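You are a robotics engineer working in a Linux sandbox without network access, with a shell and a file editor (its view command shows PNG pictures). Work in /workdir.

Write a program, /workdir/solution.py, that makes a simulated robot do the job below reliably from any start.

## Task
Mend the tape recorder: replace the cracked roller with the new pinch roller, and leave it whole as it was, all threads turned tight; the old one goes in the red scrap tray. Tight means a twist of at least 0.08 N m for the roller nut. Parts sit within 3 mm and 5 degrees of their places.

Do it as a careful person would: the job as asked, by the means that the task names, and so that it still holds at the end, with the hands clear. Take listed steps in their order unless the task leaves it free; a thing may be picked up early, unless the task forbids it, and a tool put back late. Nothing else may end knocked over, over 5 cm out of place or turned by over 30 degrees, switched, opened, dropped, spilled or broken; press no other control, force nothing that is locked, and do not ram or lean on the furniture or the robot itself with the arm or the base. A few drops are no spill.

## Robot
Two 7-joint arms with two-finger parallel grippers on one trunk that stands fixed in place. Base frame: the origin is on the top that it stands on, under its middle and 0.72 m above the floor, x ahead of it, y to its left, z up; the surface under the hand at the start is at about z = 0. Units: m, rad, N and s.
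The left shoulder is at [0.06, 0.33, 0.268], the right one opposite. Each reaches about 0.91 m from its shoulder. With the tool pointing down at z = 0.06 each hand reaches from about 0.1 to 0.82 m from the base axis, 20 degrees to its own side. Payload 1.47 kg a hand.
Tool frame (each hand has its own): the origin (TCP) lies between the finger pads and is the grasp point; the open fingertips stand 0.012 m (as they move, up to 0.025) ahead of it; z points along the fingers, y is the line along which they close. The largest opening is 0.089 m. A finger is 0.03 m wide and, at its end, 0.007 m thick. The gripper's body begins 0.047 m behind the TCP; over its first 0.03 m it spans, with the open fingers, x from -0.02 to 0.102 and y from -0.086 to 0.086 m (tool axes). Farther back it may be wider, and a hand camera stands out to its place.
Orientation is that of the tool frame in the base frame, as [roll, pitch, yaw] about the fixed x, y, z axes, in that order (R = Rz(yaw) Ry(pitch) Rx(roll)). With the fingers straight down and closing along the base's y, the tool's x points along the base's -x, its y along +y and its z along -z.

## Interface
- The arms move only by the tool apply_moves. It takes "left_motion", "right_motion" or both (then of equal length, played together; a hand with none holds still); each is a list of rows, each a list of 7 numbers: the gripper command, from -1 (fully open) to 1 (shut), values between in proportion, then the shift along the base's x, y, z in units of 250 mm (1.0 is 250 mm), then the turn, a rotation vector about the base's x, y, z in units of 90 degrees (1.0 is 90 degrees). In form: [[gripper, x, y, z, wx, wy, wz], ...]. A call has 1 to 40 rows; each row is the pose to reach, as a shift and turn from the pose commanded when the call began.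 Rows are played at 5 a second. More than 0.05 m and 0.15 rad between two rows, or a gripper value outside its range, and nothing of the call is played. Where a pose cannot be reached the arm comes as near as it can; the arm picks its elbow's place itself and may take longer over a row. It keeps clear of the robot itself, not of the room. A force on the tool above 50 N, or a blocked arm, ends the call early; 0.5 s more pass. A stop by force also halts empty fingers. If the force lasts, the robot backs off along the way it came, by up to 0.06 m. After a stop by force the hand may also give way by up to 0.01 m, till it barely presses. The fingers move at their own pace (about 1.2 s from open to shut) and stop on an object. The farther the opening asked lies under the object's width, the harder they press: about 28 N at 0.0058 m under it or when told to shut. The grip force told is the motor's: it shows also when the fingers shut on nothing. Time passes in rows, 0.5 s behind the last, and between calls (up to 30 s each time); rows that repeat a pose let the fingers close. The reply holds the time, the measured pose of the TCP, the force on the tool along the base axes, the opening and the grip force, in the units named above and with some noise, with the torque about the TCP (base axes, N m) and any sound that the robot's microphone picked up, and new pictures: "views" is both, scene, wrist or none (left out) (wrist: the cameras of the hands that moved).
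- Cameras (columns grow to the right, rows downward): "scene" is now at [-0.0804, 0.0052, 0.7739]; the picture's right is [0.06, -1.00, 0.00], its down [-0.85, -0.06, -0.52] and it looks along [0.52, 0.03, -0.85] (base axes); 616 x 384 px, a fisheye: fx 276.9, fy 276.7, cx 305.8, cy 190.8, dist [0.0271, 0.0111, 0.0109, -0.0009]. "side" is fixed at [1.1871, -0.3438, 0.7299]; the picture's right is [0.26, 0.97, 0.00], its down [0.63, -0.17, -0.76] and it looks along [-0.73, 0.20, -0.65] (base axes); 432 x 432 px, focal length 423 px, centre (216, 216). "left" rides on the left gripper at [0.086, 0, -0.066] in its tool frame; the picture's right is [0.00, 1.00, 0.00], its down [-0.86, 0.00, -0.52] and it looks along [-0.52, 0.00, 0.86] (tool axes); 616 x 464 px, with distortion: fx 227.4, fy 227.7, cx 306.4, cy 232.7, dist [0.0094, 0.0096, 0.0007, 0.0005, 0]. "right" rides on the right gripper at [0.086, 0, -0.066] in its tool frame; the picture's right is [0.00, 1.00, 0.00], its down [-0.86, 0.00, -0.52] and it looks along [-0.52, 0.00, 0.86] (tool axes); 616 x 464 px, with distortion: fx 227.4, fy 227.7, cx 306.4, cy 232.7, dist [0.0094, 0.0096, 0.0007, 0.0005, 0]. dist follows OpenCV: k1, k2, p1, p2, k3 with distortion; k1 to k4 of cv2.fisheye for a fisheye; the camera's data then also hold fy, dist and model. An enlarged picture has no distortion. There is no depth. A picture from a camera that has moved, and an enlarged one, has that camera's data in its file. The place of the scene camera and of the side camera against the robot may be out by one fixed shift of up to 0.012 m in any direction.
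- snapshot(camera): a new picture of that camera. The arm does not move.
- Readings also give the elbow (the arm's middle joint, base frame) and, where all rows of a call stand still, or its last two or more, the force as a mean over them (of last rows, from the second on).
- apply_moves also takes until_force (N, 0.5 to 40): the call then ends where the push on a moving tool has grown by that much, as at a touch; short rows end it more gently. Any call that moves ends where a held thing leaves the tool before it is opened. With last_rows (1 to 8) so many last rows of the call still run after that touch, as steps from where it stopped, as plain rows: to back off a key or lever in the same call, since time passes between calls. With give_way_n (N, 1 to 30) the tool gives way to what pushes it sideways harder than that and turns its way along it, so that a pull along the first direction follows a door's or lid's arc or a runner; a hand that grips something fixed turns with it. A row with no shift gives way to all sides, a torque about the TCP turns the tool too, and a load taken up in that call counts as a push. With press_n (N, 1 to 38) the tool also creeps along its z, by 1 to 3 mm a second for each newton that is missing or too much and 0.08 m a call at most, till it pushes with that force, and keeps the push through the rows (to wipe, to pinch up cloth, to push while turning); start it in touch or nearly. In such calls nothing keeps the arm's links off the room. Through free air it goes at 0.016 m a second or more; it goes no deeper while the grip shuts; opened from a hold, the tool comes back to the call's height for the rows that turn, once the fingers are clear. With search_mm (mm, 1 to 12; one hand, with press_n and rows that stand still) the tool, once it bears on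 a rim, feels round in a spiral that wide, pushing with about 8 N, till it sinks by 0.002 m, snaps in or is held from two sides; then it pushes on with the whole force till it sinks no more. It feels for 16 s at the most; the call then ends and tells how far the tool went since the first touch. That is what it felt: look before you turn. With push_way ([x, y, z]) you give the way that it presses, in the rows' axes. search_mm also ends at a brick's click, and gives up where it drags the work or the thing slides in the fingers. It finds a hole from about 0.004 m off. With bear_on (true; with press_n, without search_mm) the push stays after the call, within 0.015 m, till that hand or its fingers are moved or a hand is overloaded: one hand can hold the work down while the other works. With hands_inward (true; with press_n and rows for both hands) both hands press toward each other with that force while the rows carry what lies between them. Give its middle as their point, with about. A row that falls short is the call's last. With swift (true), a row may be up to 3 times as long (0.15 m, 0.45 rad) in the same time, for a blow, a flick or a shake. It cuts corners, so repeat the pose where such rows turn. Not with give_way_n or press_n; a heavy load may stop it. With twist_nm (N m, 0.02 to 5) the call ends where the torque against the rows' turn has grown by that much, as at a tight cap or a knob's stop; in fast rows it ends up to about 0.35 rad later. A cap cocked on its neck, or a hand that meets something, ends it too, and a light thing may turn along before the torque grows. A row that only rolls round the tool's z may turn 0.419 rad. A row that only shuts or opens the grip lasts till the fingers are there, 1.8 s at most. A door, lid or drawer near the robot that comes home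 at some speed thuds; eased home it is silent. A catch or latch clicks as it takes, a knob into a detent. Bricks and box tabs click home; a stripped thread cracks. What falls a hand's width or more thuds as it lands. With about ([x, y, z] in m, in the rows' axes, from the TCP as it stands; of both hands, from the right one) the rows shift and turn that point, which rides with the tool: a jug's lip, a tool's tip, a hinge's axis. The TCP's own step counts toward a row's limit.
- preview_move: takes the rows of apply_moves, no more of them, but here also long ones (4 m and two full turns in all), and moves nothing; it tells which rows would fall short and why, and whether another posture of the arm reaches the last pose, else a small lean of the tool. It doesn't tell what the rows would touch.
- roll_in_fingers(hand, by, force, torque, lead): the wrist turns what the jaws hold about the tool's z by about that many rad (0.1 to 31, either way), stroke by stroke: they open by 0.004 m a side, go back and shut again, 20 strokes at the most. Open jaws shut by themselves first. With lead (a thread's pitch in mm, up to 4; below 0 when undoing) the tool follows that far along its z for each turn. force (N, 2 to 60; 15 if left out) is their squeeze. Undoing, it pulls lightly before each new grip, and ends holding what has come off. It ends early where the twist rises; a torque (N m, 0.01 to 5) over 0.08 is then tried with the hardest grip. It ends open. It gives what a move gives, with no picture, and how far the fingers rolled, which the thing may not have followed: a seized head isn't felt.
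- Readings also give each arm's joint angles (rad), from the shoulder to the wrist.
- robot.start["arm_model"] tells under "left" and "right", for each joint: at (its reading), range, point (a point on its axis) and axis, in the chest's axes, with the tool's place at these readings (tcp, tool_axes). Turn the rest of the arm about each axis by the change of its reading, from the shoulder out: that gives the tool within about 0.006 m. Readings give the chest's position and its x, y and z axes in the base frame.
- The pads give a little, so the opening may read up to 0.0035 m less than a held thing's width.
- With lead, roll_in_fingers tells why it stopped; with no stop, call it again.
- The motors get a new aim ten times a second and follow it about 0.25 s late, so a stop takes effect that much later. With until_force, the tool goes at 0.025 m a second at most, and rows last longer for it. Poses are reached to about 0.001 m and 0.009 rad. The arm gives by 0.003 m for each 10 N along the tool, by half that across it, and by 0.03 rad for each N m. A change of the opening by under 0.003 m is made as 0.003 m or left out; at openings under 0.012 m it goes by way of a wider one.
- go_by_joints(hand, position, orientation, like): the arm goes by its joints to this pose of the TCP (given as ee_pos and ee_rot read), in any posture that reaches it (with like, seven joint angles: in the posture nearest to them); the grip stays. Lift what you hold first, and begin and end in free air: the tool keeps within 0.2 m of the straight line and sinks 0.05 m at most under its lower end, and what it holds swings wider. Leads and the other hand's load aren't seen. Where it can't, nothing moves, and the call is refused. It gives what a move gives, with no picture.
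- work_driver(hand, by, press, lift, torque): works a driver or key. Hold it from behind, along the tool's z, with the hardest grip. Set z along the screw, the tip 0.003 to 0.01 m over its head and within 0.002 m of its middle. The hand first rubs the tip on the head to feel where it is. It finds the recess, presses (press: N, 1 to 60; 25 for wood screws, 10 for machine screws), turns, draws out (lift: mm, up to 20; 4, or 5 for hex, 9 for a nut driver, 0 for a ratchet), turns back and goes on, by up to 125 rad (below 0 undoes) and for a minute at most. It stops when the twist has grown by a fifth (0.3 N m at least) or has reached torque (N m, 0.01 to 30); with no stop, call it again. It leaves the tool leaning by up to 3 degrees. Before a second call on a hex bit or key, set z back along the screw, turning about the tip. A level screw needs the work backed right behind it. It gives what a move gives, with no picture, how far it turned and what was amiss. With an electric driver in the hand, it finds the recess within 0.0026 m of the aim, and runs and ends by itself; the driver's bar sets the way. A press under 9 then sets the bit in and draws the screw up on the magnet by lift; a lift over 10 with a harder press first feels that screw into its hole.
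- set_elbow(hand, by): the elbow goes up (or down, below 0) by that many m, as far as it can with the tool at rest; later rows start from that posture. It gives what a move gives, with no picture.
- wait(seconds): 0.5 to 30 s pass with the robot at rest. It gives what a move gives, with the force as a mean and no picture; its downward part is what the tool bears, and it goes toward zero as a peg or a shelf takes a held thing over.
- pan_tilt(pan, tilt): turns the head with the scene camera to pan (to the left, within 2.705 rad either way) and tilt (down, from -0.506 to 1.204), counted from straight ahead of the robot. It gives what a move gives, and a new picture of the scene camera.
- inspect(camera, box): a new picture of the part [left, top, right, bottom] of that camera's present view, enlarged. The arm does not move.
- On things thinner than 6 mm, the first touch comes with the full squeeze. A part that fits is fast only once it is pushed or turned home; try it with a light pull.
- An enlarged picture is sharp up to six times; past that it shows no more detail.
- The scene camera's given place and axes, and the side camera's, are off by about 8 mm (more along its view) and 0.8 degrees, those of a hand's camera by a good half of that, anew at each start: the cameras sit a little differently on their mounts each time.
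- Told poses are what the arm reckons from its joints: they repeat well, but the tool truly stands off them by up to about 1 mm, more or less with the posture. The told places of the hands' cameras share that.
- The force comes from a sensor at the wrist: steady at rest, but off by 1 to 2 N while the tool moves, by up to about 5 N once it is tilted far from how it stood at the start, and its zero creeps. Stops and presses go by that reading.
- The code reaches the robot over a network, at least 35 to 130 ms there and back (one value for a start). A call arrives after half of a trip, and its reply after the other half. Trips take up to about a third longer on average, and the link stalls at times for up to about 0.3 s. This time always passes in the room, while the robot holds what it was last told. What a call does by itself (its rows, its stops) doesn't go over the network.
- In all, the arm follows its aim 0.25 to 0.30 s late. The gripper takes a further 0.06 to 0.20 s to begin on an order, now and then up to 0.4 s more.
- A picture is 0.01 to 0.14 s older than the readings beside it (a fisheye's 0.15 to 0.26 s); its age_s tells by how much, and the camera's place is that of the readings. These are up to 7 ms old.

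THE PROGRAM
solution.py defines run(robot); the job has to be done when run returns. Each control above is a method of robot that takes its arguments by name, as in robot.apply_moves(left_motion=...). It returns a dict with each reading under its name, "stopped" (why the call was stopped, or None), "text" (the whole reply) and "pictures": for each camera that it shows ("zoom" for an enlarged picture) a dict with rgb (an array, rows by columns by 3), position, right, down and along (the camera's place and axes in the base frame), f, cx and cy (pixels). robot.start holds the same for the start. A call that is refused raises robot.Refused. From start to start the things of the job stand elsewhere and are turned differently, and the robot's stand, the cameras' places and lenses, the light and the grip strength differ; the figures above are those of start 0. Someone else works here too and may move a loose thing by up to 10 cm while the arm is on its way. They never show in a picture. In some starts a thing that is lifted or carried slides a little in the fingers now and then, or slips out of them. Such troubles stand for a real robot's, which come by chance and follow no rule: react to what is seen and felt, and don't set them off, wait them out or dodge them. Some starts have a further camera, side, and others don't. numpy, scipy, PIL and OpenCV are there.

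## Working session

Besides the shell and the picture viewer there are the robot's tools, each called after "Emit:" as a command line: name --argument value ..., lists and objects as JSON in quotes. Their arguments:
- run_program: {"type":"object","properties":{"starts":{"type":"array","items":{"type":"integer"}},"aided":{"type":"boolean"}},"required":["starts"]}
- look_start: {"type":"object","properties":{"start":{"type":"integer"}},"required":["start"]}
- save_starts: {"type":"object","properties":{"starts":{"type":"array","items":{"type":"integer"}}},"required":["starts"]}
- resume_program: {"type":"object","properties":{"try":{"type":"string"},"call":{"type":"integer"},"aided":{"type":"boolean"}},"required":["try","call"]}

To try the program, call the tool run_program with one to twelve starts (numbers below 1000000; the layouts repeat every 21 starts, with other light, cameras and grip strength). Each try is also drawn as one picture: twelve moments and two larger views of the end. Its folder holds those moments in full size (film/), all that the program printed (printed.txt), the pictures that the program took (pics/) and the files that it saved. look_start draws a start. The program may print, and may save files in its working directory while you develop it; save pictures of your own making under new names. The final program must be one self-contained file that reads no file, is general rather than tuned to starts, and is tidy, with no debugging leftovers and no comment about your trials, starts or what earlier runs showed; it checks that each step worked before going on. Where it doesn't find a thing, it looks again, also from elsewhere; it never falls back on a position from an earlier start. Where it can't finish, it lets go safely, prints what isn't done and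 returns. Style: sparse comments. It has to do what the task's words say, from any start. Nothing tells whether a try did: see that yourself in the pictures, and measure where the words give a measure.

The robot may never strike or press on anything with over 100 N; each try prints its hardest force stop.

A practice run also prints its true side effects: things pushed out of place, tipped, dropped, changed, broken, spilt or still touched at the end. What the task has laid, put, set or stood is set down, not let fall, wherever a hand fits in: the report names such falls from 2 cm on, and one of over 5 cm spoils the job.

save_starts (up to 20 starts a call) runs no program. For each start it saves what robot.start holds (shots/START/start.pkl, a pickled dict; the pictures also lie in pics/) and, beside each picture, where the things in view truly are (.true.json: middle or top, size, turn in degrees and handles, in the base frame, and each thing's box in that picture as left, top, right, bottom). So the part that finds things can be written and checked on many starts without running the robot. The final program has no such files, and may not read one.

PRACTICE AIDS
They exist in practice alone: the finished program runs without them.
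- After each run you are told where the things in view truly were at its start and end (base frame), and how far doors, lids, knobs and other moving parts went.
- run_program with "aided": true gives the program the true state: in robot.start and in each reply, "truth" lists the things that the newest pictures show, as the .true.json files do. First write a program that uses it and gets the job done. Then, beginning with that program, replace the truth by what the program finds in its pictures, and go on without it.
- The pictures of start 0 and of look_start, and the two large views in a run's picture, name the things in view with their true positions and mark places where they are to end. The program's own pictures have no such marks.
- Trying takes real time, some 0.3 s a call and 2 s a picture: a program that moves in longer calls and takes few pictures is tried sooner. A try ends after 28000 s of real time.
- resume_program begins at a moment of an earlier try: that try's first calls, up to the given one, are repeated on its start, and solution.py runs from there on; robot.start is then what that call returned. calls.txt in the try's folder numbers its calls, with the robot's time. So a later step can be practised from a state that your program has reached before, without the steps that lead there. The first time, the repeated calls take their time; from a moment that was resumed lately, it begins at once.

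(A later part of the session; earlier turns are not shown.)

```bash
cd /workdir; cut -c1-260 runs/022_start18/printed.txt | head -330
```

```text
   #1 t=4.6 appl 20  p=[365.  314.  386.1] F=[-0.1, 0.0, -0.1] Mz=-0.01 gap=0.0887 j7=-0.403 el=0.54 
   #2 t=6.5 appl 6  p=[359.9 379.7 400.7] F=[-0.1, -0.1, -0.1] Mz=0.0 gap=0.0887 j7=0.065 el=0.55 
   #3 t=11.2 appl 20  p=[ 353.1 -343.2  396.2] F=[0.1, -0.1, 0.1] Mz=0.0 gap=0.0887 j7=-0.438 el=0.54 
   #4 t=13.0 appl 6  p=[ 360.1 -379.8  400. ] F=[-0.1, 0.0, 0.0] Mz=0.01 gap=0.0887 j7=0.094 el=0.54 
    sweep [(0.71, [0.406, -0.156, 0.0])]
   #6 t=19.7 appl 10  p=[  0.2 -40.1 249.7] F=[-0.1, -0.5, 0.1] Mz=0.0 gap=0.0887 j7=-0.108 el=0.57 
    sweep [(0.82, [0.002, -0.009, 0.0])]
  #7 track [ 409.5 -147.3   -1. ] 139.39 [1.0, 0.94]
   #8 t=25.4 appl 19  p=[-70.6 -39.7 220.1] F=[-0.1, 0.1, 0.0] Mz=0.01 gap=0.0887 j7=2.105 el=0.56 
  #9 track [ 409.3 -149.2   -1. ] 139.37 [0.86, 0.79]
   #10 t=29.0 appl 14  p=[ 50.4 -40.2 170.2] F=[0.0, 0.1, -0.3] Mz=0.01 gap=0.0887 j7=0.675 el=0.56 
  #11 track [ 409.7 -147.9   -1.5] 139.33 [0.77, 0.94]
   #12 t=31.8 appl 10  p=[-70.  -39.1 220. ] F=[0.1, -0.2, -0.2] Mz=0.01 gap=0.0887 j7=-0.67 el=0.56 
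  #13 track [ 409.4 -146.7   -1.4] 139.37 [0.97, 0.92]
   #14 t=35.6 appl 15  p=[ 49.6 -39.8 170.3] F=[0.1, -0.2, 0.0] Mz=0.01 gap=0.0887 j7=-2.114 el=0.57 
  #15 track [ 407.4 -147.7   -1.2] 139.34 [0.93, 0.79]
  survey right [ 408.8 -148.1    0. ] 139.61 mount [ 0.1  1.9 -0.5] [ 0.7  0.7 -2.4]
done: find the tape recorder
   #16 t=39.3 appl 14  p=[240.4  -0.4 209.6] F=[0.0, 0.1, -0.2] Mz=0.0 gap=0.0887 j7=-0.159 el=0.56 
    sweep [(0.79, [0.246, -0.041, 0.008]), (0.59, [0.282, 0.059, 0.008]), (0.42, [0.206, -0.04, 0.008])]
  #18 confirm scrap tray guess [245.7 -40.6   8. ] -> [243.4 -41.1   9.5] tilt 0.0 yaw -179.9 ['1.00', 98, 98, 98, '1.00', 86, 86, 86, 0.45]  ['T[245.1 -39.8  19. ] 0']
   #19 t=42.4 appl 9  p=[ -0.6 -57.8 180. ] F=[0.1, -0.2, -0.3] Mz=0.0 gap=0.0887 j7=0.166 el=0.56 
  #20 confirm head cover guess [  0. -58.  83.] -> [ -0.1 -58.3  83.2] tilt 0.8 yaw 0.3 ['1.00', 96, 87, 90, '1.00', 96, 87, 90]  ['T[  0.3 -57.7 101. ] 0']
  plan head cover p=[ -0.1 -58.3 121.8] yaw_r=-180 wrist=-70 tilt=0 crowd=0.00 extra=None cpu=0.0
   #21 t=45.7 appl 10  p=[  0.1 -58.7 162.7] F=[0.3, -0.1, 0.0] Mz=0.01 gap=0.0707 j7=1.232 el=0.56 
   #22 t=46.8 appl 2  p=[  0.1 -58.2 158. ] F=[-0.1, 0.3, 0.2] Mz=0.0 gap=0.0707 j7=1.232 el=0.56 
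  #23 confirm head cover guess [ -0.1 -58.3  83.2] -> [  0.5 -58.   83.3] tilt 0.4 yaw 0.1 ['1.00', 90, 81, 87, '1.00', 87, 77, 84]  ['T[  0.3 -57.7 101. ] 0']
   #24 t=48.0 appl 2  p=[  0.1 -58.2 158.1] F=[-0.1, -0.1, -0.1] Mz=0.01 gap=0.0707 j7=1.241 el=0.56 
   #25 t=50.7 appl 10 {'until_force': 5} p=[  0.8 -57.9 122.2] F=[-0.2, -0.1, 0.2] Mz=0.01 gap=0.0707 j7=1.269 el=0.56 
   #26 t=52.5 appl 3  p=[  0.9 -57.4 122. ] F=[0.1, 0.0, 0.2] Mz=0.0 gap=0.0527 j7=1.265 el=0.56 
   #27 t=55.4 appl 11  p=[  0.6 -57.7 157.7] F=[0.1, 0.1, -0.8] Mz=0.0 gap=0.0527 j7=1.239 el=0.56 ['heard: pop']
  plan head cover p=[244.7  74.5  46.7] yaw_r=-0 wrist=71 tilt=0 crowd=0.00 extra=0.0 cpu=0.0
   #28 t=60.0 appl 20  p=[202.8  51.5 172.4] F=[-0.3, -0.3, -0.5] Mz=0.01 gap=0.0527 j7=-0.986 el=0.55 
   #29 t=61.7 appl 5  p=[245.2  74.7 171.5] F=[0.1, -0.3, -0.6] Mz=0.0 gap=0.0527 j7=-1.375 el=0.55 
   #30 t=63.2 appl 4  p=[244.5  75.2  77.5] F=[-0.1, 0.1, -0.2] Mz=0.01 gap=0.0527 j7=-1.349 el=0.56 
  #31 confirm head cover guess [244.8  75.7  38.8] -> [245.5  76.3  39.9] tilt 0.4 yaw 179.6 ['0.96', 61, 48, 53, '0.91', 70, 46, 63] grip [ 1.2 -1.3 37.6] [ 0.6 -0.   0. ] ['T[245.   74.4  53. ] 0']
   #32 t=64.4 appl 2  p=[243.6  73.7  71. ] F=[-0.2, 0.1, -0.5] Mz=0.0 gap=0.0527 j7=-1.365 el=0.56 
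   #33 t=68.2 appl 25 {'until_force': 3} p=[244.1  73.3  51.1] F=[0.0, 0.0, 0.5] Mz=0.0 gap=0.0527 j7=-1.342 el=0.56 
setback: the place for the head cover is not free
   #34 t=69.8 appl 4  p=[244.1  74.3 169.9] F=[-0.2, 0.1, -0.2] Mz=0.0 gap=0.0527 j7=-1.391 el=0.55 
  plan head cover p=[243.8  74.1  45.6] yaw_r=0 wrist=80 tilt=1 crowd=0.00 extra=0.0 cpu=0.0
   #35 t=71.3 appl 4  p=[243.7  74.1  76.5] F=[0.3, -0.2, -0.7] Mz=0.01 gap=0.0527 j7=-1.368 el=0.56 
  #36 confirm head cover guess [245.   75.   38.9] -> [250.1  76.2  37.4] tilt 4.4 yaw -179.9 ['0.92', 67, 78, 68, '0.91', 75, 34, 61] grip [ 6.3 -2.5 39.1] [ 5.  -0.2  0. ] ['T[244.3  73.7  52. ] 1']
  plan head cover p=[238.6  75.9  47.2] yaw_r=0 wrist=79 tilt=5 crowd=0.00 extra=0.0 cpu=0.0
   #37 t=72.6 appl 2  p=[238.4  75.1  77.5] F=[-0.1, -0.1, -0.2] Mz=0.0 gap=0.0527 j7=-1.368 el=0.56 
  #38 confirm head cover guess [244.7  74.3  38.3] -> [243.5  70.9  36.4] tilt 5.2 yaw 179.9 ['0.91', 86, 81, 80, '0.91', 86, 81, 80] grip [ 5.   0.7 41.4] [ 0. -2.  0.] ['T[238.5  72.8  53. ] 5']
   #39 t=73.8 appl 2  p=[238.9  75.5  74.8] F=[-0.1, -0.3, -0.2] Mz=0.0 gap=0.0527 j7=-1.422 el=0.56 
   #40 t=77.8 appl 25 {'until_force': 3} p=[238.3  75.5  53.1] F=[0.3, -0.1, 0.3] Mz=0.01 gap=0.0527 j7=-1.426 el=0.57 
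   #41 t=79.4 appl 3  p=[238.3  75.5  53.1] F=[0.1, -0.1, 0.0] Mz=0.0 gap=0.0713 j7=-1.426 el=0.57 
   #42 t=80.9 appl 4  p=[238.5  75.6  98.3] F=[-0.1, 0.1, -0.1] Mz=0.01 gap=0.0713 j7=-1.433 el=0.56 
  #43 confirm head cover guess [244.8  74.8  11.9] -> [241.7  75.1   9.1] tilt 1.7 yaw 180.0 ['1.00', 99, 78, 90, '1.00', 99, 78, 90]  ['T[240.2  75.5  26. ] 0']
   #44 t=82.5 appl 3  p=[238.5  75.5  98.2] F=[-0.1, -0.2, -0.6] Mz=0.0 gap=0.0772 j7=-1.433 el=0.56 
   #45 t=83.8 appl 3  p=[238.4  75.9 163. ] F=[-0.1, -0.1, -0.4] Mz=0.01 gap=0.0772 j7=-1.431 el=0.55 
   #46 t=87.0 appl 13  p=[243.2 -41.7 179.6] F=[-0.2, -0.2, 0.0] Mz=-0.01 gap=0.0772 j7=0.106 el=0.56 
  #47 confirm scrap tray guess [243.4 -41.1   9.5] -> [243.2 -41.8   9.1] tilt 0.0 yaw 180.0 ['1.00', 93, 93, 93, '1.00', 93, 93, 93, 0.41]  ['T[245.1 -39.8  19. ] 0']
   #48 t=89.0 appl 5  p=[241.9  75.1 180. ] F=[0.0, 0.0, 0.1] Mz=0.01 gap=0.0772 j7=-0.164 el=0.54 
  #49 confirm head cover guess [241.7  75.1   9.1] -> [239.4  75.5   7.4] tilt 0.5 yaw -179.9 ['1.00', 100, 87, 95, '1.00', 100, 87, 95]  ['T[240.2  75.5  26. ] 0']
done: take the head cover off
   #50 t=91.6 appl 9  p=[ 35.8 -62.1 179.6] F=[-0.6, -0.5, 0.0] Mz=0.01 gap=0.0772 j7=0.216 el=0.56 
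  #51 track [ 408.5 -148.    -0.1] 139.57 [0.91, 0.84]
  #52 confirm roller nut guess [ 36. -62. 102.] -> [ 36.1 -61.4 102. ] tilt 0.6 yaw -0.0 ['1.00', 81, 92, 85, '1.00', 87, 92, 88]  ['T[ 35.9 -61.4 108.1] 0']
  plan roller nut p=[ 36.1 -61.4 129.9] yaw_r=-98 wrist=8 tilt=0 crowd=0.00 extra=None cpu=0.0
   #53 t=94.4 appl 5  p=[ 36.4 -61.5 165.7] F=[-0.1, 0.1, 0.0] Mz=0.01 gap=0.0353 j7=-0.122 el=0.56 
  #54 confirm roller nut guess [ 36.1 -61.4 102. ] -> [ 35.8 -61.1 101.8] tilt 0.6 yaw -139.6 ['1.00', 81, 89, 84, '1.00', 79, 89, 83]  ['T[ 35.9 -61.4 108.1] 0']
   #55 t=95.6 appl 2  p=[ 35.7 -61.  166.1] F=[0.1, 0.0, 0.0] Mz=0.01 gap=0.0356 j7=-0.133 el=0.56 
   #56 t=98.2 appl 10 {'until_force': 5} p=[ 35.8 -61.1 129.4] F=[0.0, -0.1, -0.2] Mz=0.0 gap=0.0353 j7=-0.115 el=0.56 
   #57 t=171.3 roll  {'by': -31, 'lead': -0.8, 'force': 30} p=[ 36.4 -61.4 131.1] F=[-0.2, 0.1, -0.3] Mz=0.01 gap=0.0337 j7=-2.735 el=0.56 ['fingers rolled: -15.202', 'strokes: 7']
  #58 confirm roller nut guess [ 35.8 -61.1 101.8] -> [ 35.6 -63.1 104. ] tilt 0.4 yaw -139.6 ['1.00', 87, 89, 89, '1.00', 21, 32, 22]  ['T[ 35.9 -61.4 110.1] 0']
   #59 t=172.5 appl 2  p=[ 35.6 -63.1 131.9] F=[-0.1, -0.2, -0.3] Mz=0.0 gap=0.0337 j7=-2.616 el=0.56 
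   #60 t=247.5 roll  {'by': -31, 'lead': -0.8, 'force': 30} p=[ 36.3 -61.4 133.2] F=[-0.3, 0.0, -0.4] Mz=0.0 gap=0.0324 j7=-2.627 el=0.56 ['fingers rolled: -15.708', 'strokes: 6']
  #61 confirm roller nut guess [ 35.6 -63.1 104. ] -> [ 35.4 -62.9 105.9] tilt 0.3 yaw -139.6 ['1.00', 93, 100, 95, '1.00', 93, 100, 94]  ['T[ 35.9 -61.4 112.1] 0']
   #62 t=248.7 appl 2  p=[ 35.4 -63.4 133.9] F=[-0.1, 0.0, -0.3] Mz=0.0 gap=0.0324 j7=-2.616 el=0.56 
   #63 t=293.0 roll  {'by': -31, 'lead': -0.8, 'force': 30} p=[ 35.9 -61.1 139.8] F=[-0.1, 0.0, -1.0] Mz=0.0 gap=0.0212 j7=-2.625 el=0.56 ['fingers rolled: -9.425', 'strokes: 4', 'stopped: it has come off its thread and is still held']
  #64 confirm roller nut guess [ 36.  -61.1 112.2] -> [ 35.4 -62.4 111.7] tilt 0.4 yaw 4.2 ['0.91', 84, 100, 88, '0.92', 88, 100, 90] grip [-1.2  0.5 28.1] [-0.1 -0.3  0. ] ['T[ 35.9 -61.4 117.1] 0']
   #65 t=296.4 appl 13 {'until_force': 8} p=[ 35.8 -61.3 152.4] F=[0.0, -0.2, -0.4] Mz=0.0 gap=0.0212 j7=-2.634 el=0.56 
  plan roller nut p=[105.6 -41.  111.1] yaw_r=-78 wrist=18 tilt=0 crowd=0.52 extra=0.0 cpu=0.1
   #66 t=300.8 appl 18  p=[105.5 -40.9 162.9] F=[0.1, -0.1, -0.4] Mz=0.0 gap=0.0212 j7=-0.393 el=0.57 
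   #67 t=301.8 appl 2  p=[106.  -40.4 140.8] F=[-0.1, 0.1, 0.0] Mz=0.0 gap=0.0212 j7=-0.365 el=0.56 
  #68 confirm roller nut guess [105.4 -39.5 112.7] -> [105.4 -40.4 112.9] tilt 0.3 yaw -139.6 ['0.91', 87, 100, 90, '0.89', 87, 100, 89] grip [-0.3  0.6 27.9] [-0.2 -0.4  0. ] ['T[106.4 -40.8 119.1] 1']
   #69 t=303.1 appl 2  p=[105.7 -40.  136.3] F=[-0.1, 0.2, -0.2] Mz=0.01 gap=0.0212 j7=-0.361 el=0.56 
   #70 t=307.5 appl 25 {'until_force': 3} p=[105.6 -40.8 111.5] F=[-0.3, 0.1, 0.6] Mz=-0.01 gap=0.0212 j7=-0.344 el=0.56 
   #71 t=309.3 appl 3  p=[105.6 -40.8 111.4] F=[-0.1, 0.1, 0.2] Mz=0.0 gap=0.0344 j7=-0.344 el=0.56 
   #72 t=310.8 appl 4  p=[106.3 -40.6 156.9] F=[0.2, 0.2, -0.4] Mz=0.0 gap=0.0344 j7=-0.387 el=0.56 
  #73 confirm roller nut guess [105.1 -40.8  83.6] -> [105.1 -40.7  82.9] tilt 0.6 yaw -139.6 ['1.00', 71, 100, 79, '1.00', 71, 100, 79]  ['T[105.6 -41.5  89.1] 0']
done: take the roller nut off
   #74 t=312.8 appl 6  p=[243.1 -40.7 180. ] F=[0.0, 0.0, 0.0] Mz=0.0 gap=0.0344 j7=-0.017 el=0.56 
  #75 confirm scrap tray guess [243.2 -41.8   9.1] -> [243.  -42.    9.8] tilt 0.0 yaw -179.4 ['1.00', 95, 95, 95, '1.00', 87, 87, 87, 0.45]  ['T[244.8 -39.8  19.1] 0']
   #76 t=315.2 appl 8  p=[ 35.4 -62.  180.1] F=[0.0, -0.1, -0.1] Mz=0.0 gap=0.0344 j7=0.07 el=0.56 
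  #77 confirm cracked roller guess [ 36. -62.  89.] -> [ 35.4 -61.8  89.9] tilt 0.0 yaw -139.6 ['1.00', 91, 76, 86, '1.00', 90, 71, 83, 0.39]  ['T[ 35.9 -61.4  95.1] 0']
  plan cracked roller p=[ 35.4 -61.8 117.6] yaw_r=-110 wrist=-4 tilt=0 crowd=0.02 extra=None cpu=0.1
   #78 t=316.6 appl 2  p=[ 35.5 -62.2 153.4] F=[0.2, -0.1, -0.2] Mz=0.0 gap=0.0416 j7=0.087 el=0.56 
  #79 confirm cracked roller guess [ 35.4 -61.8  89.9] -> [ 35.7 -62.   89.9] tilt 0.1 yaw -139.6 ['1.00', 90, 79, 86, '1.00', 90, 79, 86, 0.37]  ['T[ 35.9 -61.4  95.1] 0']
   #80 t=317.8 appl 2  p=[ 35.4 -62.  153.4] F=[-0.1, -0.2, -0.2] Mz=0.0 gap=0.0416 j7=0.087 el=0.56 
   #81 t=320.4 appl 9 {'until_force': 5} p=[ 36.1 -61.4 117.2] F=[0.0, -0.1, 0.3] Mz=0.0 gap=0.0416 j7=0.112 el=0.56 
   #82 t=322.2 appl 3  p=[ 35.9 -61.6 117.5] F=[0.4, 0.0, 0.0] Mz=0.01 gap=0.0275 j7=0.113 el=0.56 
   #83 t=324.9 appl 10  p=[ 35.8 -62.2 153.4] F=[0.2, 0.2, -0.5] Mz=0.0 gap=0.0275 j7=0.08 el=0.56 
   #84 t=327.2 appl 8  p=[243.6 -42.3 170.1] F=[0.3, 0.1, -0.3] Mz=0.0 gap=0.0275 j7=-0.075 el=0.56 
  #85 confirm scrap tray guess [243.  -42.    9.8] -> [243.1 -41.7   9.4] tilt 0.0 yaw -179.8 ['1.00', 84, 84, 84, '1.00', 84, 84, 84, 0.41]  ['T[244.8 -39.8  19.1] 0']
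  plan cracked roller p=[243.1 -41.2  41. ] yaw_r=-89 wrist=-8 tilt=0 crowd=0.58 extra=0.0 cpu=0.1
   #86 t=328.9 appl 4  p=[242.6 -40.8 162.5] F=[0.1, 0.1, 0.0] Mz=0.0 gap=0.0275 j7=0.147 el=0.56 
   #87 t=330.4 appl 4  p=[243.5 -40.5  71.5] F=[0.1, 0.0, -0.2] Mz=0.0 gap=0.0275 j7=0.326 el=0.55 
  #88 confirm cracked roller guess [243.4 -41.   43.9] -> [242.8 -40.4  43.7] tilt 1.4 yaw -119.6 ['0.92', 70, 100, 88, '0.90', 75, 100, 90, 0.28] grip [-0.1  0.7 27.8] [-1.3 -0.1  0. ] ['T[243.4 -39.7  49.1] 1']
   #89 t=331.6 appl 2  p=[243.3 -41.7  66. ] F=[0.3, -0.2, -0.3] Mz=0.0 gap=0.0275 j7=0.302 el=0.55 
   #90 t=336.1 appl 25 {'until_force': 3} p=[243.  -42.1  40.4] F=[0.0, -0.2, 0.5] Mz=0.0 gap=0.0275 j7=0.375 el=0.54 
   #91 t=337.8 appl 3  p=[242.9 -42.2  40.3] F=[0.0, -0.1, 0.1] Mz=0.0 gap=0.0416 j7=0.375 el=0.54 
   #92 t=339.4 appl 5  p=[243.8 -41.7  85.9] F=[0.0, 0.1, -0.1] Mz=-0.01 gap=0.0416 j7=0.251 el=0.56 
  #93 confirm cracked roller guess [242.9 -41.9  12.6] -> [242.9 -41.8  12.9] tilt 0.2 yaw -139.6 ['1.00', 91, 100, 96, '1.00', 91, 100, 96, 0.4]  ['T[243.9 -41.9  18.1] 0']
  #94 confirm scrap tray guess [243.1 -41.7   9.4] -> [246.  -41.6   9.4] tilt 0.0 yaw 179.9 ['0.85', 97, 97, 97, '0.85', 88, 88, 88, 0.47]  ['T[244.8 -39.8  19.1] 0']
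  #95 confirm cracked roller guess [242.9 -41.8  12.9] -> [242.9 -41.8  12.9] tilt 0.1 yaw -139.6 ['1.00', 91, 100, 96, '1.00', 91, 100, 96, 0.41]  ['T[243.9 -41.9  18.1] 0']
done: put the cracked roller in the scrap tray
   #96 t=343.6 appl 15  p=[-220.3  -40.   209.8] F=[0.0, 0.2, 0.1] Mz=0.0 gap=0.0416 j7=0.014 el=0.54 
    sweep [(0.67, [-0.216, -0.061, 0.008]), (0.26, [-0.428, 0.038, 0.008]), (0.25, [-0.386, 0.064, 0.008])]
    sweep [(0.4, [-0.12, -0.09, 0.085]), (0.32, [-0.018, -0.048, 0.085])]
    sweep [(0.32, [-0.075, -0.106, 0.102]), (0.31, [-0.028, -0.109, 0.102])]
  #98 confirm new roller guess [-215.6  -60.9    8.1] -> [-214.9  -59.9    8.4] tilt 0.2 yaw -139.6 ['1.00', 86, 100, 94, '1.00', 86, 100, 94, 0.01]  ['T[-215.1  -59.8   14.1] 0']
  plan new roller p=[-214.9  -59.9   36.1] yaw_r=-155 wrist=-26 tilt=0 crowd=0.44 extra=None cpu=0.3
   #99 t=346.7 appl 6  p=[-215.   -60.1  163.4] F=[0.0, 0.0, 0.0] Mz=0.0 gap=0.0416 j7=0.459 el=0.52 
   #100 t=348.1 appl 4  p=[-214.7  -59.5   71.8] F=[-0.1, -0.2, 0.1] Mz=0.0 gap=0.0416 j7=0.475 el=0.50 
  #101 confirm new roller guess [-214.9  -59.9    8.4] -> [-214.7  -60.3    8.4] tilt 0.1 yaw -139.6 ['1.00', 86, 100, 94, '1.00', 86, 100, 94, 0.01]  ['T[-215.1  -59.8   14.1] 0']
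   #102 t=349.4 appl 2  p=[-215.   -60.7   71.9] F=[-0.1, 0.2, -0.2] Mz=0.0 gap=0.0416 j7=0.492 el=0.50 
   #103 t=351.9 appl 9 {'until_force': 5} p=[-214.3  -60.5   35.5] F=[-0.1, 0.3, 0.4] Mz=0.01 gap=0.0416 j7=0.496 el=0.49 
   #104 t=353.6 appl 3  p=[-214.4  -60.7   35.8] F=[0.2, 0.4, 0.2] Mz=0.0 gap=0.0281 j7=0.492 el=0.49 
   #105 t=356.3 appl 10  p=[-214.7  -60.6   72.3] F=[-0.2, 0.3, -0.4] Mz=0.0 gap=0.0281 j7=0.482 el=0.50 
  plan new roller p=[ 36.5 -62.  116.4] yaw_r=-105 wrist=-4 tilt=0 crowd=0.05 extra=None cpu=0.0
   #106 t=359.2 appl 11  p=[ 36.6 -62.2 162.8] F=[0.3, 0.3, -0.3] Mz=0.0 gap=0.0281 j7=0.01 el=0.56 
   #107 t=360.2 appl 2  p=[ 36.6 -61.1 149.3] F=[0.0, 0.0, -0.4] Mz=0.01 gap=0.0281 j7=0.009 el=0.56 
  #108 confirm new roller guess [ 36.2 -61.  121.9] -> [ 36.2 -61.6 122.2] tilt 0.1 yaw -89.8 ['0.98', 79, 100, 91, '0.98', 79, 100, 91, -0.0] grip [ 0.6  0.2 27.2] [ 0.1 -0.   0. ] ['T[ 35.9 -61.4 127.1] 0']
  #109 track [ 408.9 -148.2    0.4] 139.70 [0.72, 0.75]
  #110 confirm new roller guess [ 36.4 -61.6 121.7] -> [ 36.4 -61.7 121.9] tilt 0.1 yaw -139.7 ['0.97', 82, 100, 93, '0.95', 82, 100, 93, -0.02] grip [ 0.8  0.3 26.9] [ 0.1  0.  -0. ] ['T[ 36.1 -61.4 127.6] 0']
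   #111 t=361.8 appl 2  p=[ 36.8 -61.8 143.5] F=[0.1, 0.2, 0.0] Mz=0.01 gap=0.0281 j7=0.014 el=0.56 
   #112 t=370.2 appl 38 {'until_force': 4} p=[ 36.4 -61.3 116.2] F=[0.5, -0.1, 0.6] Mz=0.01 gap=0.0281 j7=0.035 el=0.56 
   #113 t=371.8 appl 3  p=[ 36.4 -61.3 116.2] F=[0.1, 0.1, 0.4] Mz=0.0 gap=0.0409 j7=0.035 el=0.56 
   #114 t=373.4 appl 5  p=[ 36.6 -61.  161.3] F=[0.2, -0.1, -0.1] Mz=0.01 gap=0.0409 j7=0.0 el=0.56 
  #115 confirm new roller guess [ 35.9 -62.   89.3] -> [ 35.9 -61.6  89.2] tilt 0.2 yaw -139.7 ['1.00', 98, 75, 81, '1.00', 98, 75, 81, -0.01]  ['T[ 36.1 -61.4  94.6] 0']
done: fit the new roller
  #116 confirm roller nut guess [105.1 -40.7  82.9] -> [106.2 -40.6  82.4] tilt 0.4 yaw -139.7 ['0.64', 87, 100, 88, '0.64', 90, 100, 88]  ['T[105.9 -41.6  88.6] 0']
  plan roller nut p=[106.2 -40.6 110.3] yaw_r=-95 wrist=1 tilt=0 crowd=0.60 extra=None cpu=0.5
   #117 t=375.7 appl 4  p=[105.9 -40.9 162.3] F=[0.0, 0.0, 0.3] Mz=0.01 gap=0.0347 j7=-0.075 el=0.56 
   #118 t=376.8 appl 2  p=[106.3 -40.5 146.3] F=[0.3, 0.0, 0.2] Mz=0.01 gap=0.0347 j7=-0.073 el=0.56 
  #119 confirm roller nut guess [106.2 -40.6  82.4] -> [105.6 -40.7  82.4] tilt 0.7 yaw -139.7 ['1.00', 67, 100, 75, '1.00', 67, 100, 75]  ['T[105.9 -41.6  88.6] 0']
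   #120 t=378.0 appl 2  p=[105.4 -41.1 146.2] F=[0.0, 0.2, 0.0] Mz=0.0 gap=0.0347 j7=-0.073 el=0.56 
   #121 t=380.4 appl 9 {'until_force': 5} p=[106.1 -40.4 110.1] F=[0.0, 0.1, 0.0] Mz=0.01 gap=0.0347 j7=-0.038 el=0.56 
   #122 t=382.3 appl 3  p=[106.2 -40.4 110.2] F=[0.3, 0.0, 0.4] Mz=0.0 gap=0.022 j7=-0.03 el=0.56 
   #123 t=384.9 appl 10  p=[105.3 -40.9 146.6] F=[-0.2, -0.1, -0.4] Mz=0.0 gap=0.022 j7=-0.066 el=0.56 
  plan roller nut p=[ 36.6 -61.8 134.8] yaw_r=-105 wrist=2 tilt=0 crowd=0.06 extra=None cpu=0.0
   #124 t=386.4 appl 4  p=[ 36.3 -61.9 163. ] F=[0.0, -0.1, -0.4] Mz=0.0 gap=0.022 j7=0.002 el=0.56 
   #125 t=387.5 appl 2  p=[ 37.3 -61.7 149.6] F=[-0.1, 0.0, -0.6] Mz=0.01 gap=0.022 j7=0.016 el=0.56 
  #126 confirm roller nut guess [ 36.6 -62.  121.8] -> [ 37.5 -62.3 116.1] tilt 2.3 yaw -139.7 ['1.00', 85, 100, 87, '0.97', 20, 10, 18] grip [ 0.6 -0.4 33.5] [ 2.3 -0.3  0. ] ['T[ 37.4 -62.9 121.6] 2']
  #127 track [ 408.8 -148.2   -0. ] 139.67 [0.74, 0.77]
  #128 confirm roller nut guess [ 37.5 -62.4 116.5] -> [ 37.4 -62.4 116.6] tilt 2.3 yaw -139.7 ['1.00', 90, 100, 91, '1.00', 90, 100, 91] grip [ 0.6 -0.3 33.4] [ 2.3 -0.3  0. ] ['T[ 37.4 -62.9 123. ] 2']
   #129 t=389.0 appl 2  p=[ 37.5 -61.7 150.9] F=[0.0, 0.2, -0.2] Mz=0.01 gap=0.022 j7=0.065 el=0.56 
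   #130 t=391.3 appl 16 {'until_force': 4} p=[ 37.5 -61.7 146.6] F=[-0.4, 0.1, 0.4] Mz=0.01 gap=0.022 j7=0.068 el=0.56 
   #131 t=393.9 appl 3 {'press_n': 6, 'search_mm': 3} p=[ 37.4 -61.  140.1] F=[0.4, 0.4, 0.3] Mz=0.01 gap=0.022 j7=0.07 el=0.56 ['the right tool went since the first touch: [-0.0007, -0.0007, -0.0061]', 'stopped in row 3 (right hand): it sank and bears again, 
   #132 t=395.5 appl 3  p=[ 37.4 -61.  140.1] F=[0.3, -0.1, 0.2] Mz=0.01 gap=0.0347 j7=0.072 el=0.56 
  #133 confirm roller nut guess [ 36.2 -61.6 106.8] -> [ 36.2 -61.2 106.7] tilt 0.5 yaw -139.6 ['1.00', 84, 100, 89, '1.00', 85, 100, 90]  ['T[ 36.1 -61.4 113. ] 0']
   #134 t=396.7 appl 2  p=[ 36.  -61.1 134.7] F=[0.0, -0.2, 0.2] Mz=0.0 gap=0.0347 j7=0.024 el=0.56 
   #135 t=459.5 roll  {'by': 31, 'lead': 0.8, 'force': 20, 'torque': 0.12} p=[ 36.3 -61.9 133. ] F=[0.0, -0.1, 0.1] Mz=0.0 gap=0.0328 j7=2.644 el=0.56 ['fingers rolled: 18.326', 'strokes: 7']
  #136 confirm roller nut guess [ 36.2 -61.2 106.7] -> [ 36.5 -63.  104.4] tilt 0.3 yaw -139.7 ['1.00', 93, 85, 92, '1.00', 92, 82, 88]  ['T[ 36.1 -61.4 110. ] 0']
   #137 t=460.7 appl 2  p=[ 36.6 -62.9 133.4] F=[0.1, 0.2, 0.2] Mz=0.0 gap=0.0328 j7=2.625 el=0.56 
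   #138 t=520.6 roll  {'by': 31, 'lead': 0.8, 'force': 20, 'torque': 0.12} p=[ 35.9 -61.5 130.3] F=[0.1, 0.2, -0.1] Mz=0.0 gap=0.0328 j7=2.62 el=0.56 ['fingers rolled: 15.708', 'strokes: 6']
  #139 confirm roller nut guess [ 36.5 -63.  104.4] -> [ 36.4 -62.9 102.5] tilt 0.3 yaw 0.0 ['1.00', 93, 89, 91, '1.00', 96, 89, 93]  ['T[ 36.1 -61.4 108. ] 0']
   #140 t=521.8 appl 2  p=[ 36.4 -62.8 130.2] F=[-0.1, 0.3, -0.1] Mz=0.0 gap=0.0328 j7=2.63 el=0.56 
   #141 t=555.2 roll  {'by': 31, 'lead': 0.8, 'force': 20, 'torque': 0.12} p=[ 36.4 -61.6 129.4] F=[-0.3, 0.1, -0.1] Mz=0.0 gap=0.0337 j7=-1.011 el=0.56 ['fingers rolled: 3.595', 'strokes: 4', 'stopped: the twist at the wrist rose to the torque asked for']
  #142 confirm roller nut guess [ 36.4 -62.9 102.5] -> [ 35.2 -61.8 102.1] tilt 0.5 yaw -139.7 ['1.00', 90, 96, 88, '1.00', 90, 96, 87]  ['T[ 36.1 -61.4 108. ] 0']
   #143 t=556.4 appl 2  p=[ 34.9 -61.5 130.4] F=[-0.4, 0.1, -0.1] Mz=0.0 gap=0.0337 j7=-1.014 el=0.56 
   #144 t=558.3 appl 3  p=[ 35.6 -61.  130.1] F=[-2.7, -0.3, 0.4] Mz=-0.02 gap=0.0212 j7=-1.014 el=0.56 
   #145 t=559.1 appl 1  p=[ 35.6 -61.  130.1] F=[-2.8, -0.2, 0.3] Mz=-0.02 gap=0.0212 j7=-1.014 el=0.56 
   #146 t=560.0 appl 1  p=[ 35.5 -61.  130.1] F=[-3.4, -0.7, 1.0] Mz=0.09 gap=0.0212 j7=-1.009 el=0.56 
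   #147 t=560.9 appl 1  p=[ 35.5 -61.  130.1] F=[-3.7, -0.9, 1.6] Mz=0.05 gap=0.0212 j7=-1.009 el=0.56 
   #148 t=561.7 appl 1  p=[ 35.5 -61.  130. ] F=[-3.6, -0.9, 0.7] Mz=0.12 gap=0.0212 j7=-1.002 el=0.56 
   #149 t=563.4 appl 3  p=[ 34.8 -61.8 130. ] F=[-0.1, 0.4, -0.5] Mz=0.0 gap=0.0344 j7=-0.988 el=0.56 
   #150 t=564.9 appl 4  p=[ 34.9 -61.8 170. ] F=[-0.2, 0.1, -0.1] Mz=0.01 gap=0.0344 j7=-1.011 el=0.56 
done: screw the roller nut tight
   #151 t=567.3 appl 9  p=[239.2  75.3 179.5] F=[0.2, 0.3, -0.1] Mz=0.0 gap=0.0344 j7=-0.316 el=0.53 
  #152 confirm head cover guess [239.4  75.5   7.4] -> [239.2  75.2   7.4] tilt 0.7 yaw -179.9 ['1.00', 100, 84, 94, '1.00', 100, 86, 94]  ['T[240.3  75.1  26. ] 0']
  plan head cover p=[239.2  75.2  46. ] yaw_r=0 wrist=91 tilt=0 crowd=0.00 extra=None cpu=0.0
   #153 t=571.2 appl 12  p=[239.   75.6 162.9] F=[0.1, 0.2, 0.1] Mz=0.0 gap=0.0716 j7=-1.436 el=0.55 
   #154 t=572.6 appl 4  p=[239.7  75.   81.8] F=[0.0, -0.2, 0.2] Mz=0.01 gap=0.0716 j7=-1.414 el=0.56 
  #155 confirm head cover guess [239.2  75.2   7.4] -> [239.3  74.7   8.4] tilt 0.2 yaw 179.9 ['1.00', 100, 78, 92, '1.00', 100, 78, 92]  ['T[240.3  75.1  26. ] 0']
   #156 t=573.9 appl 2  p=[239.5  75.   82.6] F=[-0.2, 0.1, 0.1] Mz=0.01 gap=0.0716 j7=-1.415 el=0.56 
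   #157 t=576.4 appl 9 {'until_force': 5} p=[239.1  74.3  47. ] F=[0.0, 0.2, 0.0] Mz=0.0 gap=0.0716 j7=-1.379 el=0.56 
   #158 t=578.2 appl 3  p=[239.1  74.3  47.2] F=[-0.2, 0.1, 0.1] Mz=0.01 gap=0.0527 j7=-1.375 el=0.56 
   #159 t=580.9 appl 10  p=[239.1  74.2  83.2] F=[-0.1, 0.4, -0.6] Mz=0.01 gap=0.0527 j7=-1.412 el=0.56 
  plan head cover p=[  0.1 -57.6 121.8] yaw_r=-180 wrist=-62 tilt=0 crowd=0.00 extra=None cpu=0.0
   #160 t=585.5 appl 20  p=[ 62.7 -23.5 171.7] F=[-0.1, 0.0, -0.5] Mz=0.0 gap=0.0527 j7=0.445 el=0.56 
   #161 t=587.6 appl 7  p=[ -0.2 -57.5 171.5] F=[-0.1, 0.1, -0.6] Mz=0.0 gap=0.0527 j7=1.234 el=0.56 
   #162 t=588.6 appl 2  p=[  0.4 -57.3 162.3] F=[0.0, 0.2, -0.5] Mz=0.0 gap=0.0527 j7=1.237 el=0.56 
  #163 confirm head cover guess [  0.4 -57.6 123.5] -> [  0.2 -58.  123.4] tilt 0.3 yaw 0.0 ['0.91', 95, 81, 90, '0.91', 95, 81, 90] grip [ 0.3 -0.8 39. ] [ 0.4  0.4 -0. ] ['T[ -0.4 -57.  141. ] 0']
  #164 track [ 408.7 -147.7   -0. ] 139.71 [0.35, 0.85]
   #165 t=590.0 appl 2  p=[ -0.1 -57.5 157.7] F=[0.0, 0.1, -0.4] Mz=0.0 gap=0.0527 j7=1.239 el=0.56 
   #166 t=595.7 appl 26 {'until_force': 4} p=[ -0.1 -58.1 123.7] F=[-0.2, 0.0, 0.3] Mz=0.01 gap=0.0527 j7=1.274 el=0.56 
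   #167 t=597.0 appl 3  p=[ -0.1 -58.1 123.5] F=[-1.5, -0.5, 3.8] Mz=0.01 gap=0.0527 j7=1.276 el=0.56 
   #168 t=598.3 appl 3  p=[ -0.1 -58.  123.3] F=[-1.0, -0.8, 5.0] Mz=0.01 gap=0.0527 j7=1.278 el=0.56 
   #169 t=599.5 appl 3  p=[  0.  -58.1 123.2] F=[-2.8, -1.8, 9.3] Mz=0.0 gap=0.0527 j7=1.278 el=0.56 
   #170 t=600.8 appl 3  p=[  0.  -57.9 123.3] F=[-4.3, -1.5, 13.8] Mz=-0.02 gap=0.0527 j7=1.278 el=0.56 
   #171 t=602.0 appl 3  p=[  0.  -57.9 123.3] F=[-3.5, -1.5, 14.8] Mz=0.0 gap=0.0527 j7=1.278 el=0.56 
   #172 t=603.3 appl 3  p=[ -0.1 -58.  123.2] F=[-5.2, -2.3, 18.8] Mz=-0.01 gap=0.0527 j7=1.278 el=0.56 
   #173 t=604.5 appl 3  p=[ -0.  -57.6 122.3] F=[-6.6, -3.2, 21.3] Mz=-0.02 gap=0.0527 j7=1.278 el=0.56 ['heard: snap']
   #174 t=606.2 appl 5  p=[ -0.1 -57.5 122.3] F=[0.2, 0.4, 0.1] Mz=0.0 gap=0.0527 j7=1.278 el=0.56 
   #175 t=607.8 appl 3  p=[ -0.1 -57.5 122.3] F=[0.2, -0.1, 0.0] Mz=0.0 gap=0.0713 j7=1.278 el=0.56 
   #176 t=609.5 appl 5  p=[  0.5 -57.3 172.9] F=[0.2, 0.2, -0.4] Mz=0.0 gap=0.0713 j7=1.232 el=0.56 
  #177 track [ 409.1 -147.8    0.2] 139.64 [0.8, 0.85]
  #178 confirm head cover guess [ -0.3 -58.3  83.4] -> [  0.3 -57.9  82.8] tilt 0.5 yaw 0.1 ['1.00', 96, 83, 91, '1.00', 96, 83, 91]  ['T[  0.3 -57.3 100.8] 0']
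done: press the head cover on
   #179 t=613.3 appl 13  p=[-113.2  209.6  399.4] F=[-0.1, 0.2, 0.0] Mz=0.0 gap=0.0713 j7=0.047 el=0.55 
real 1232
                                                                                                                                                                                                                                                                    
```

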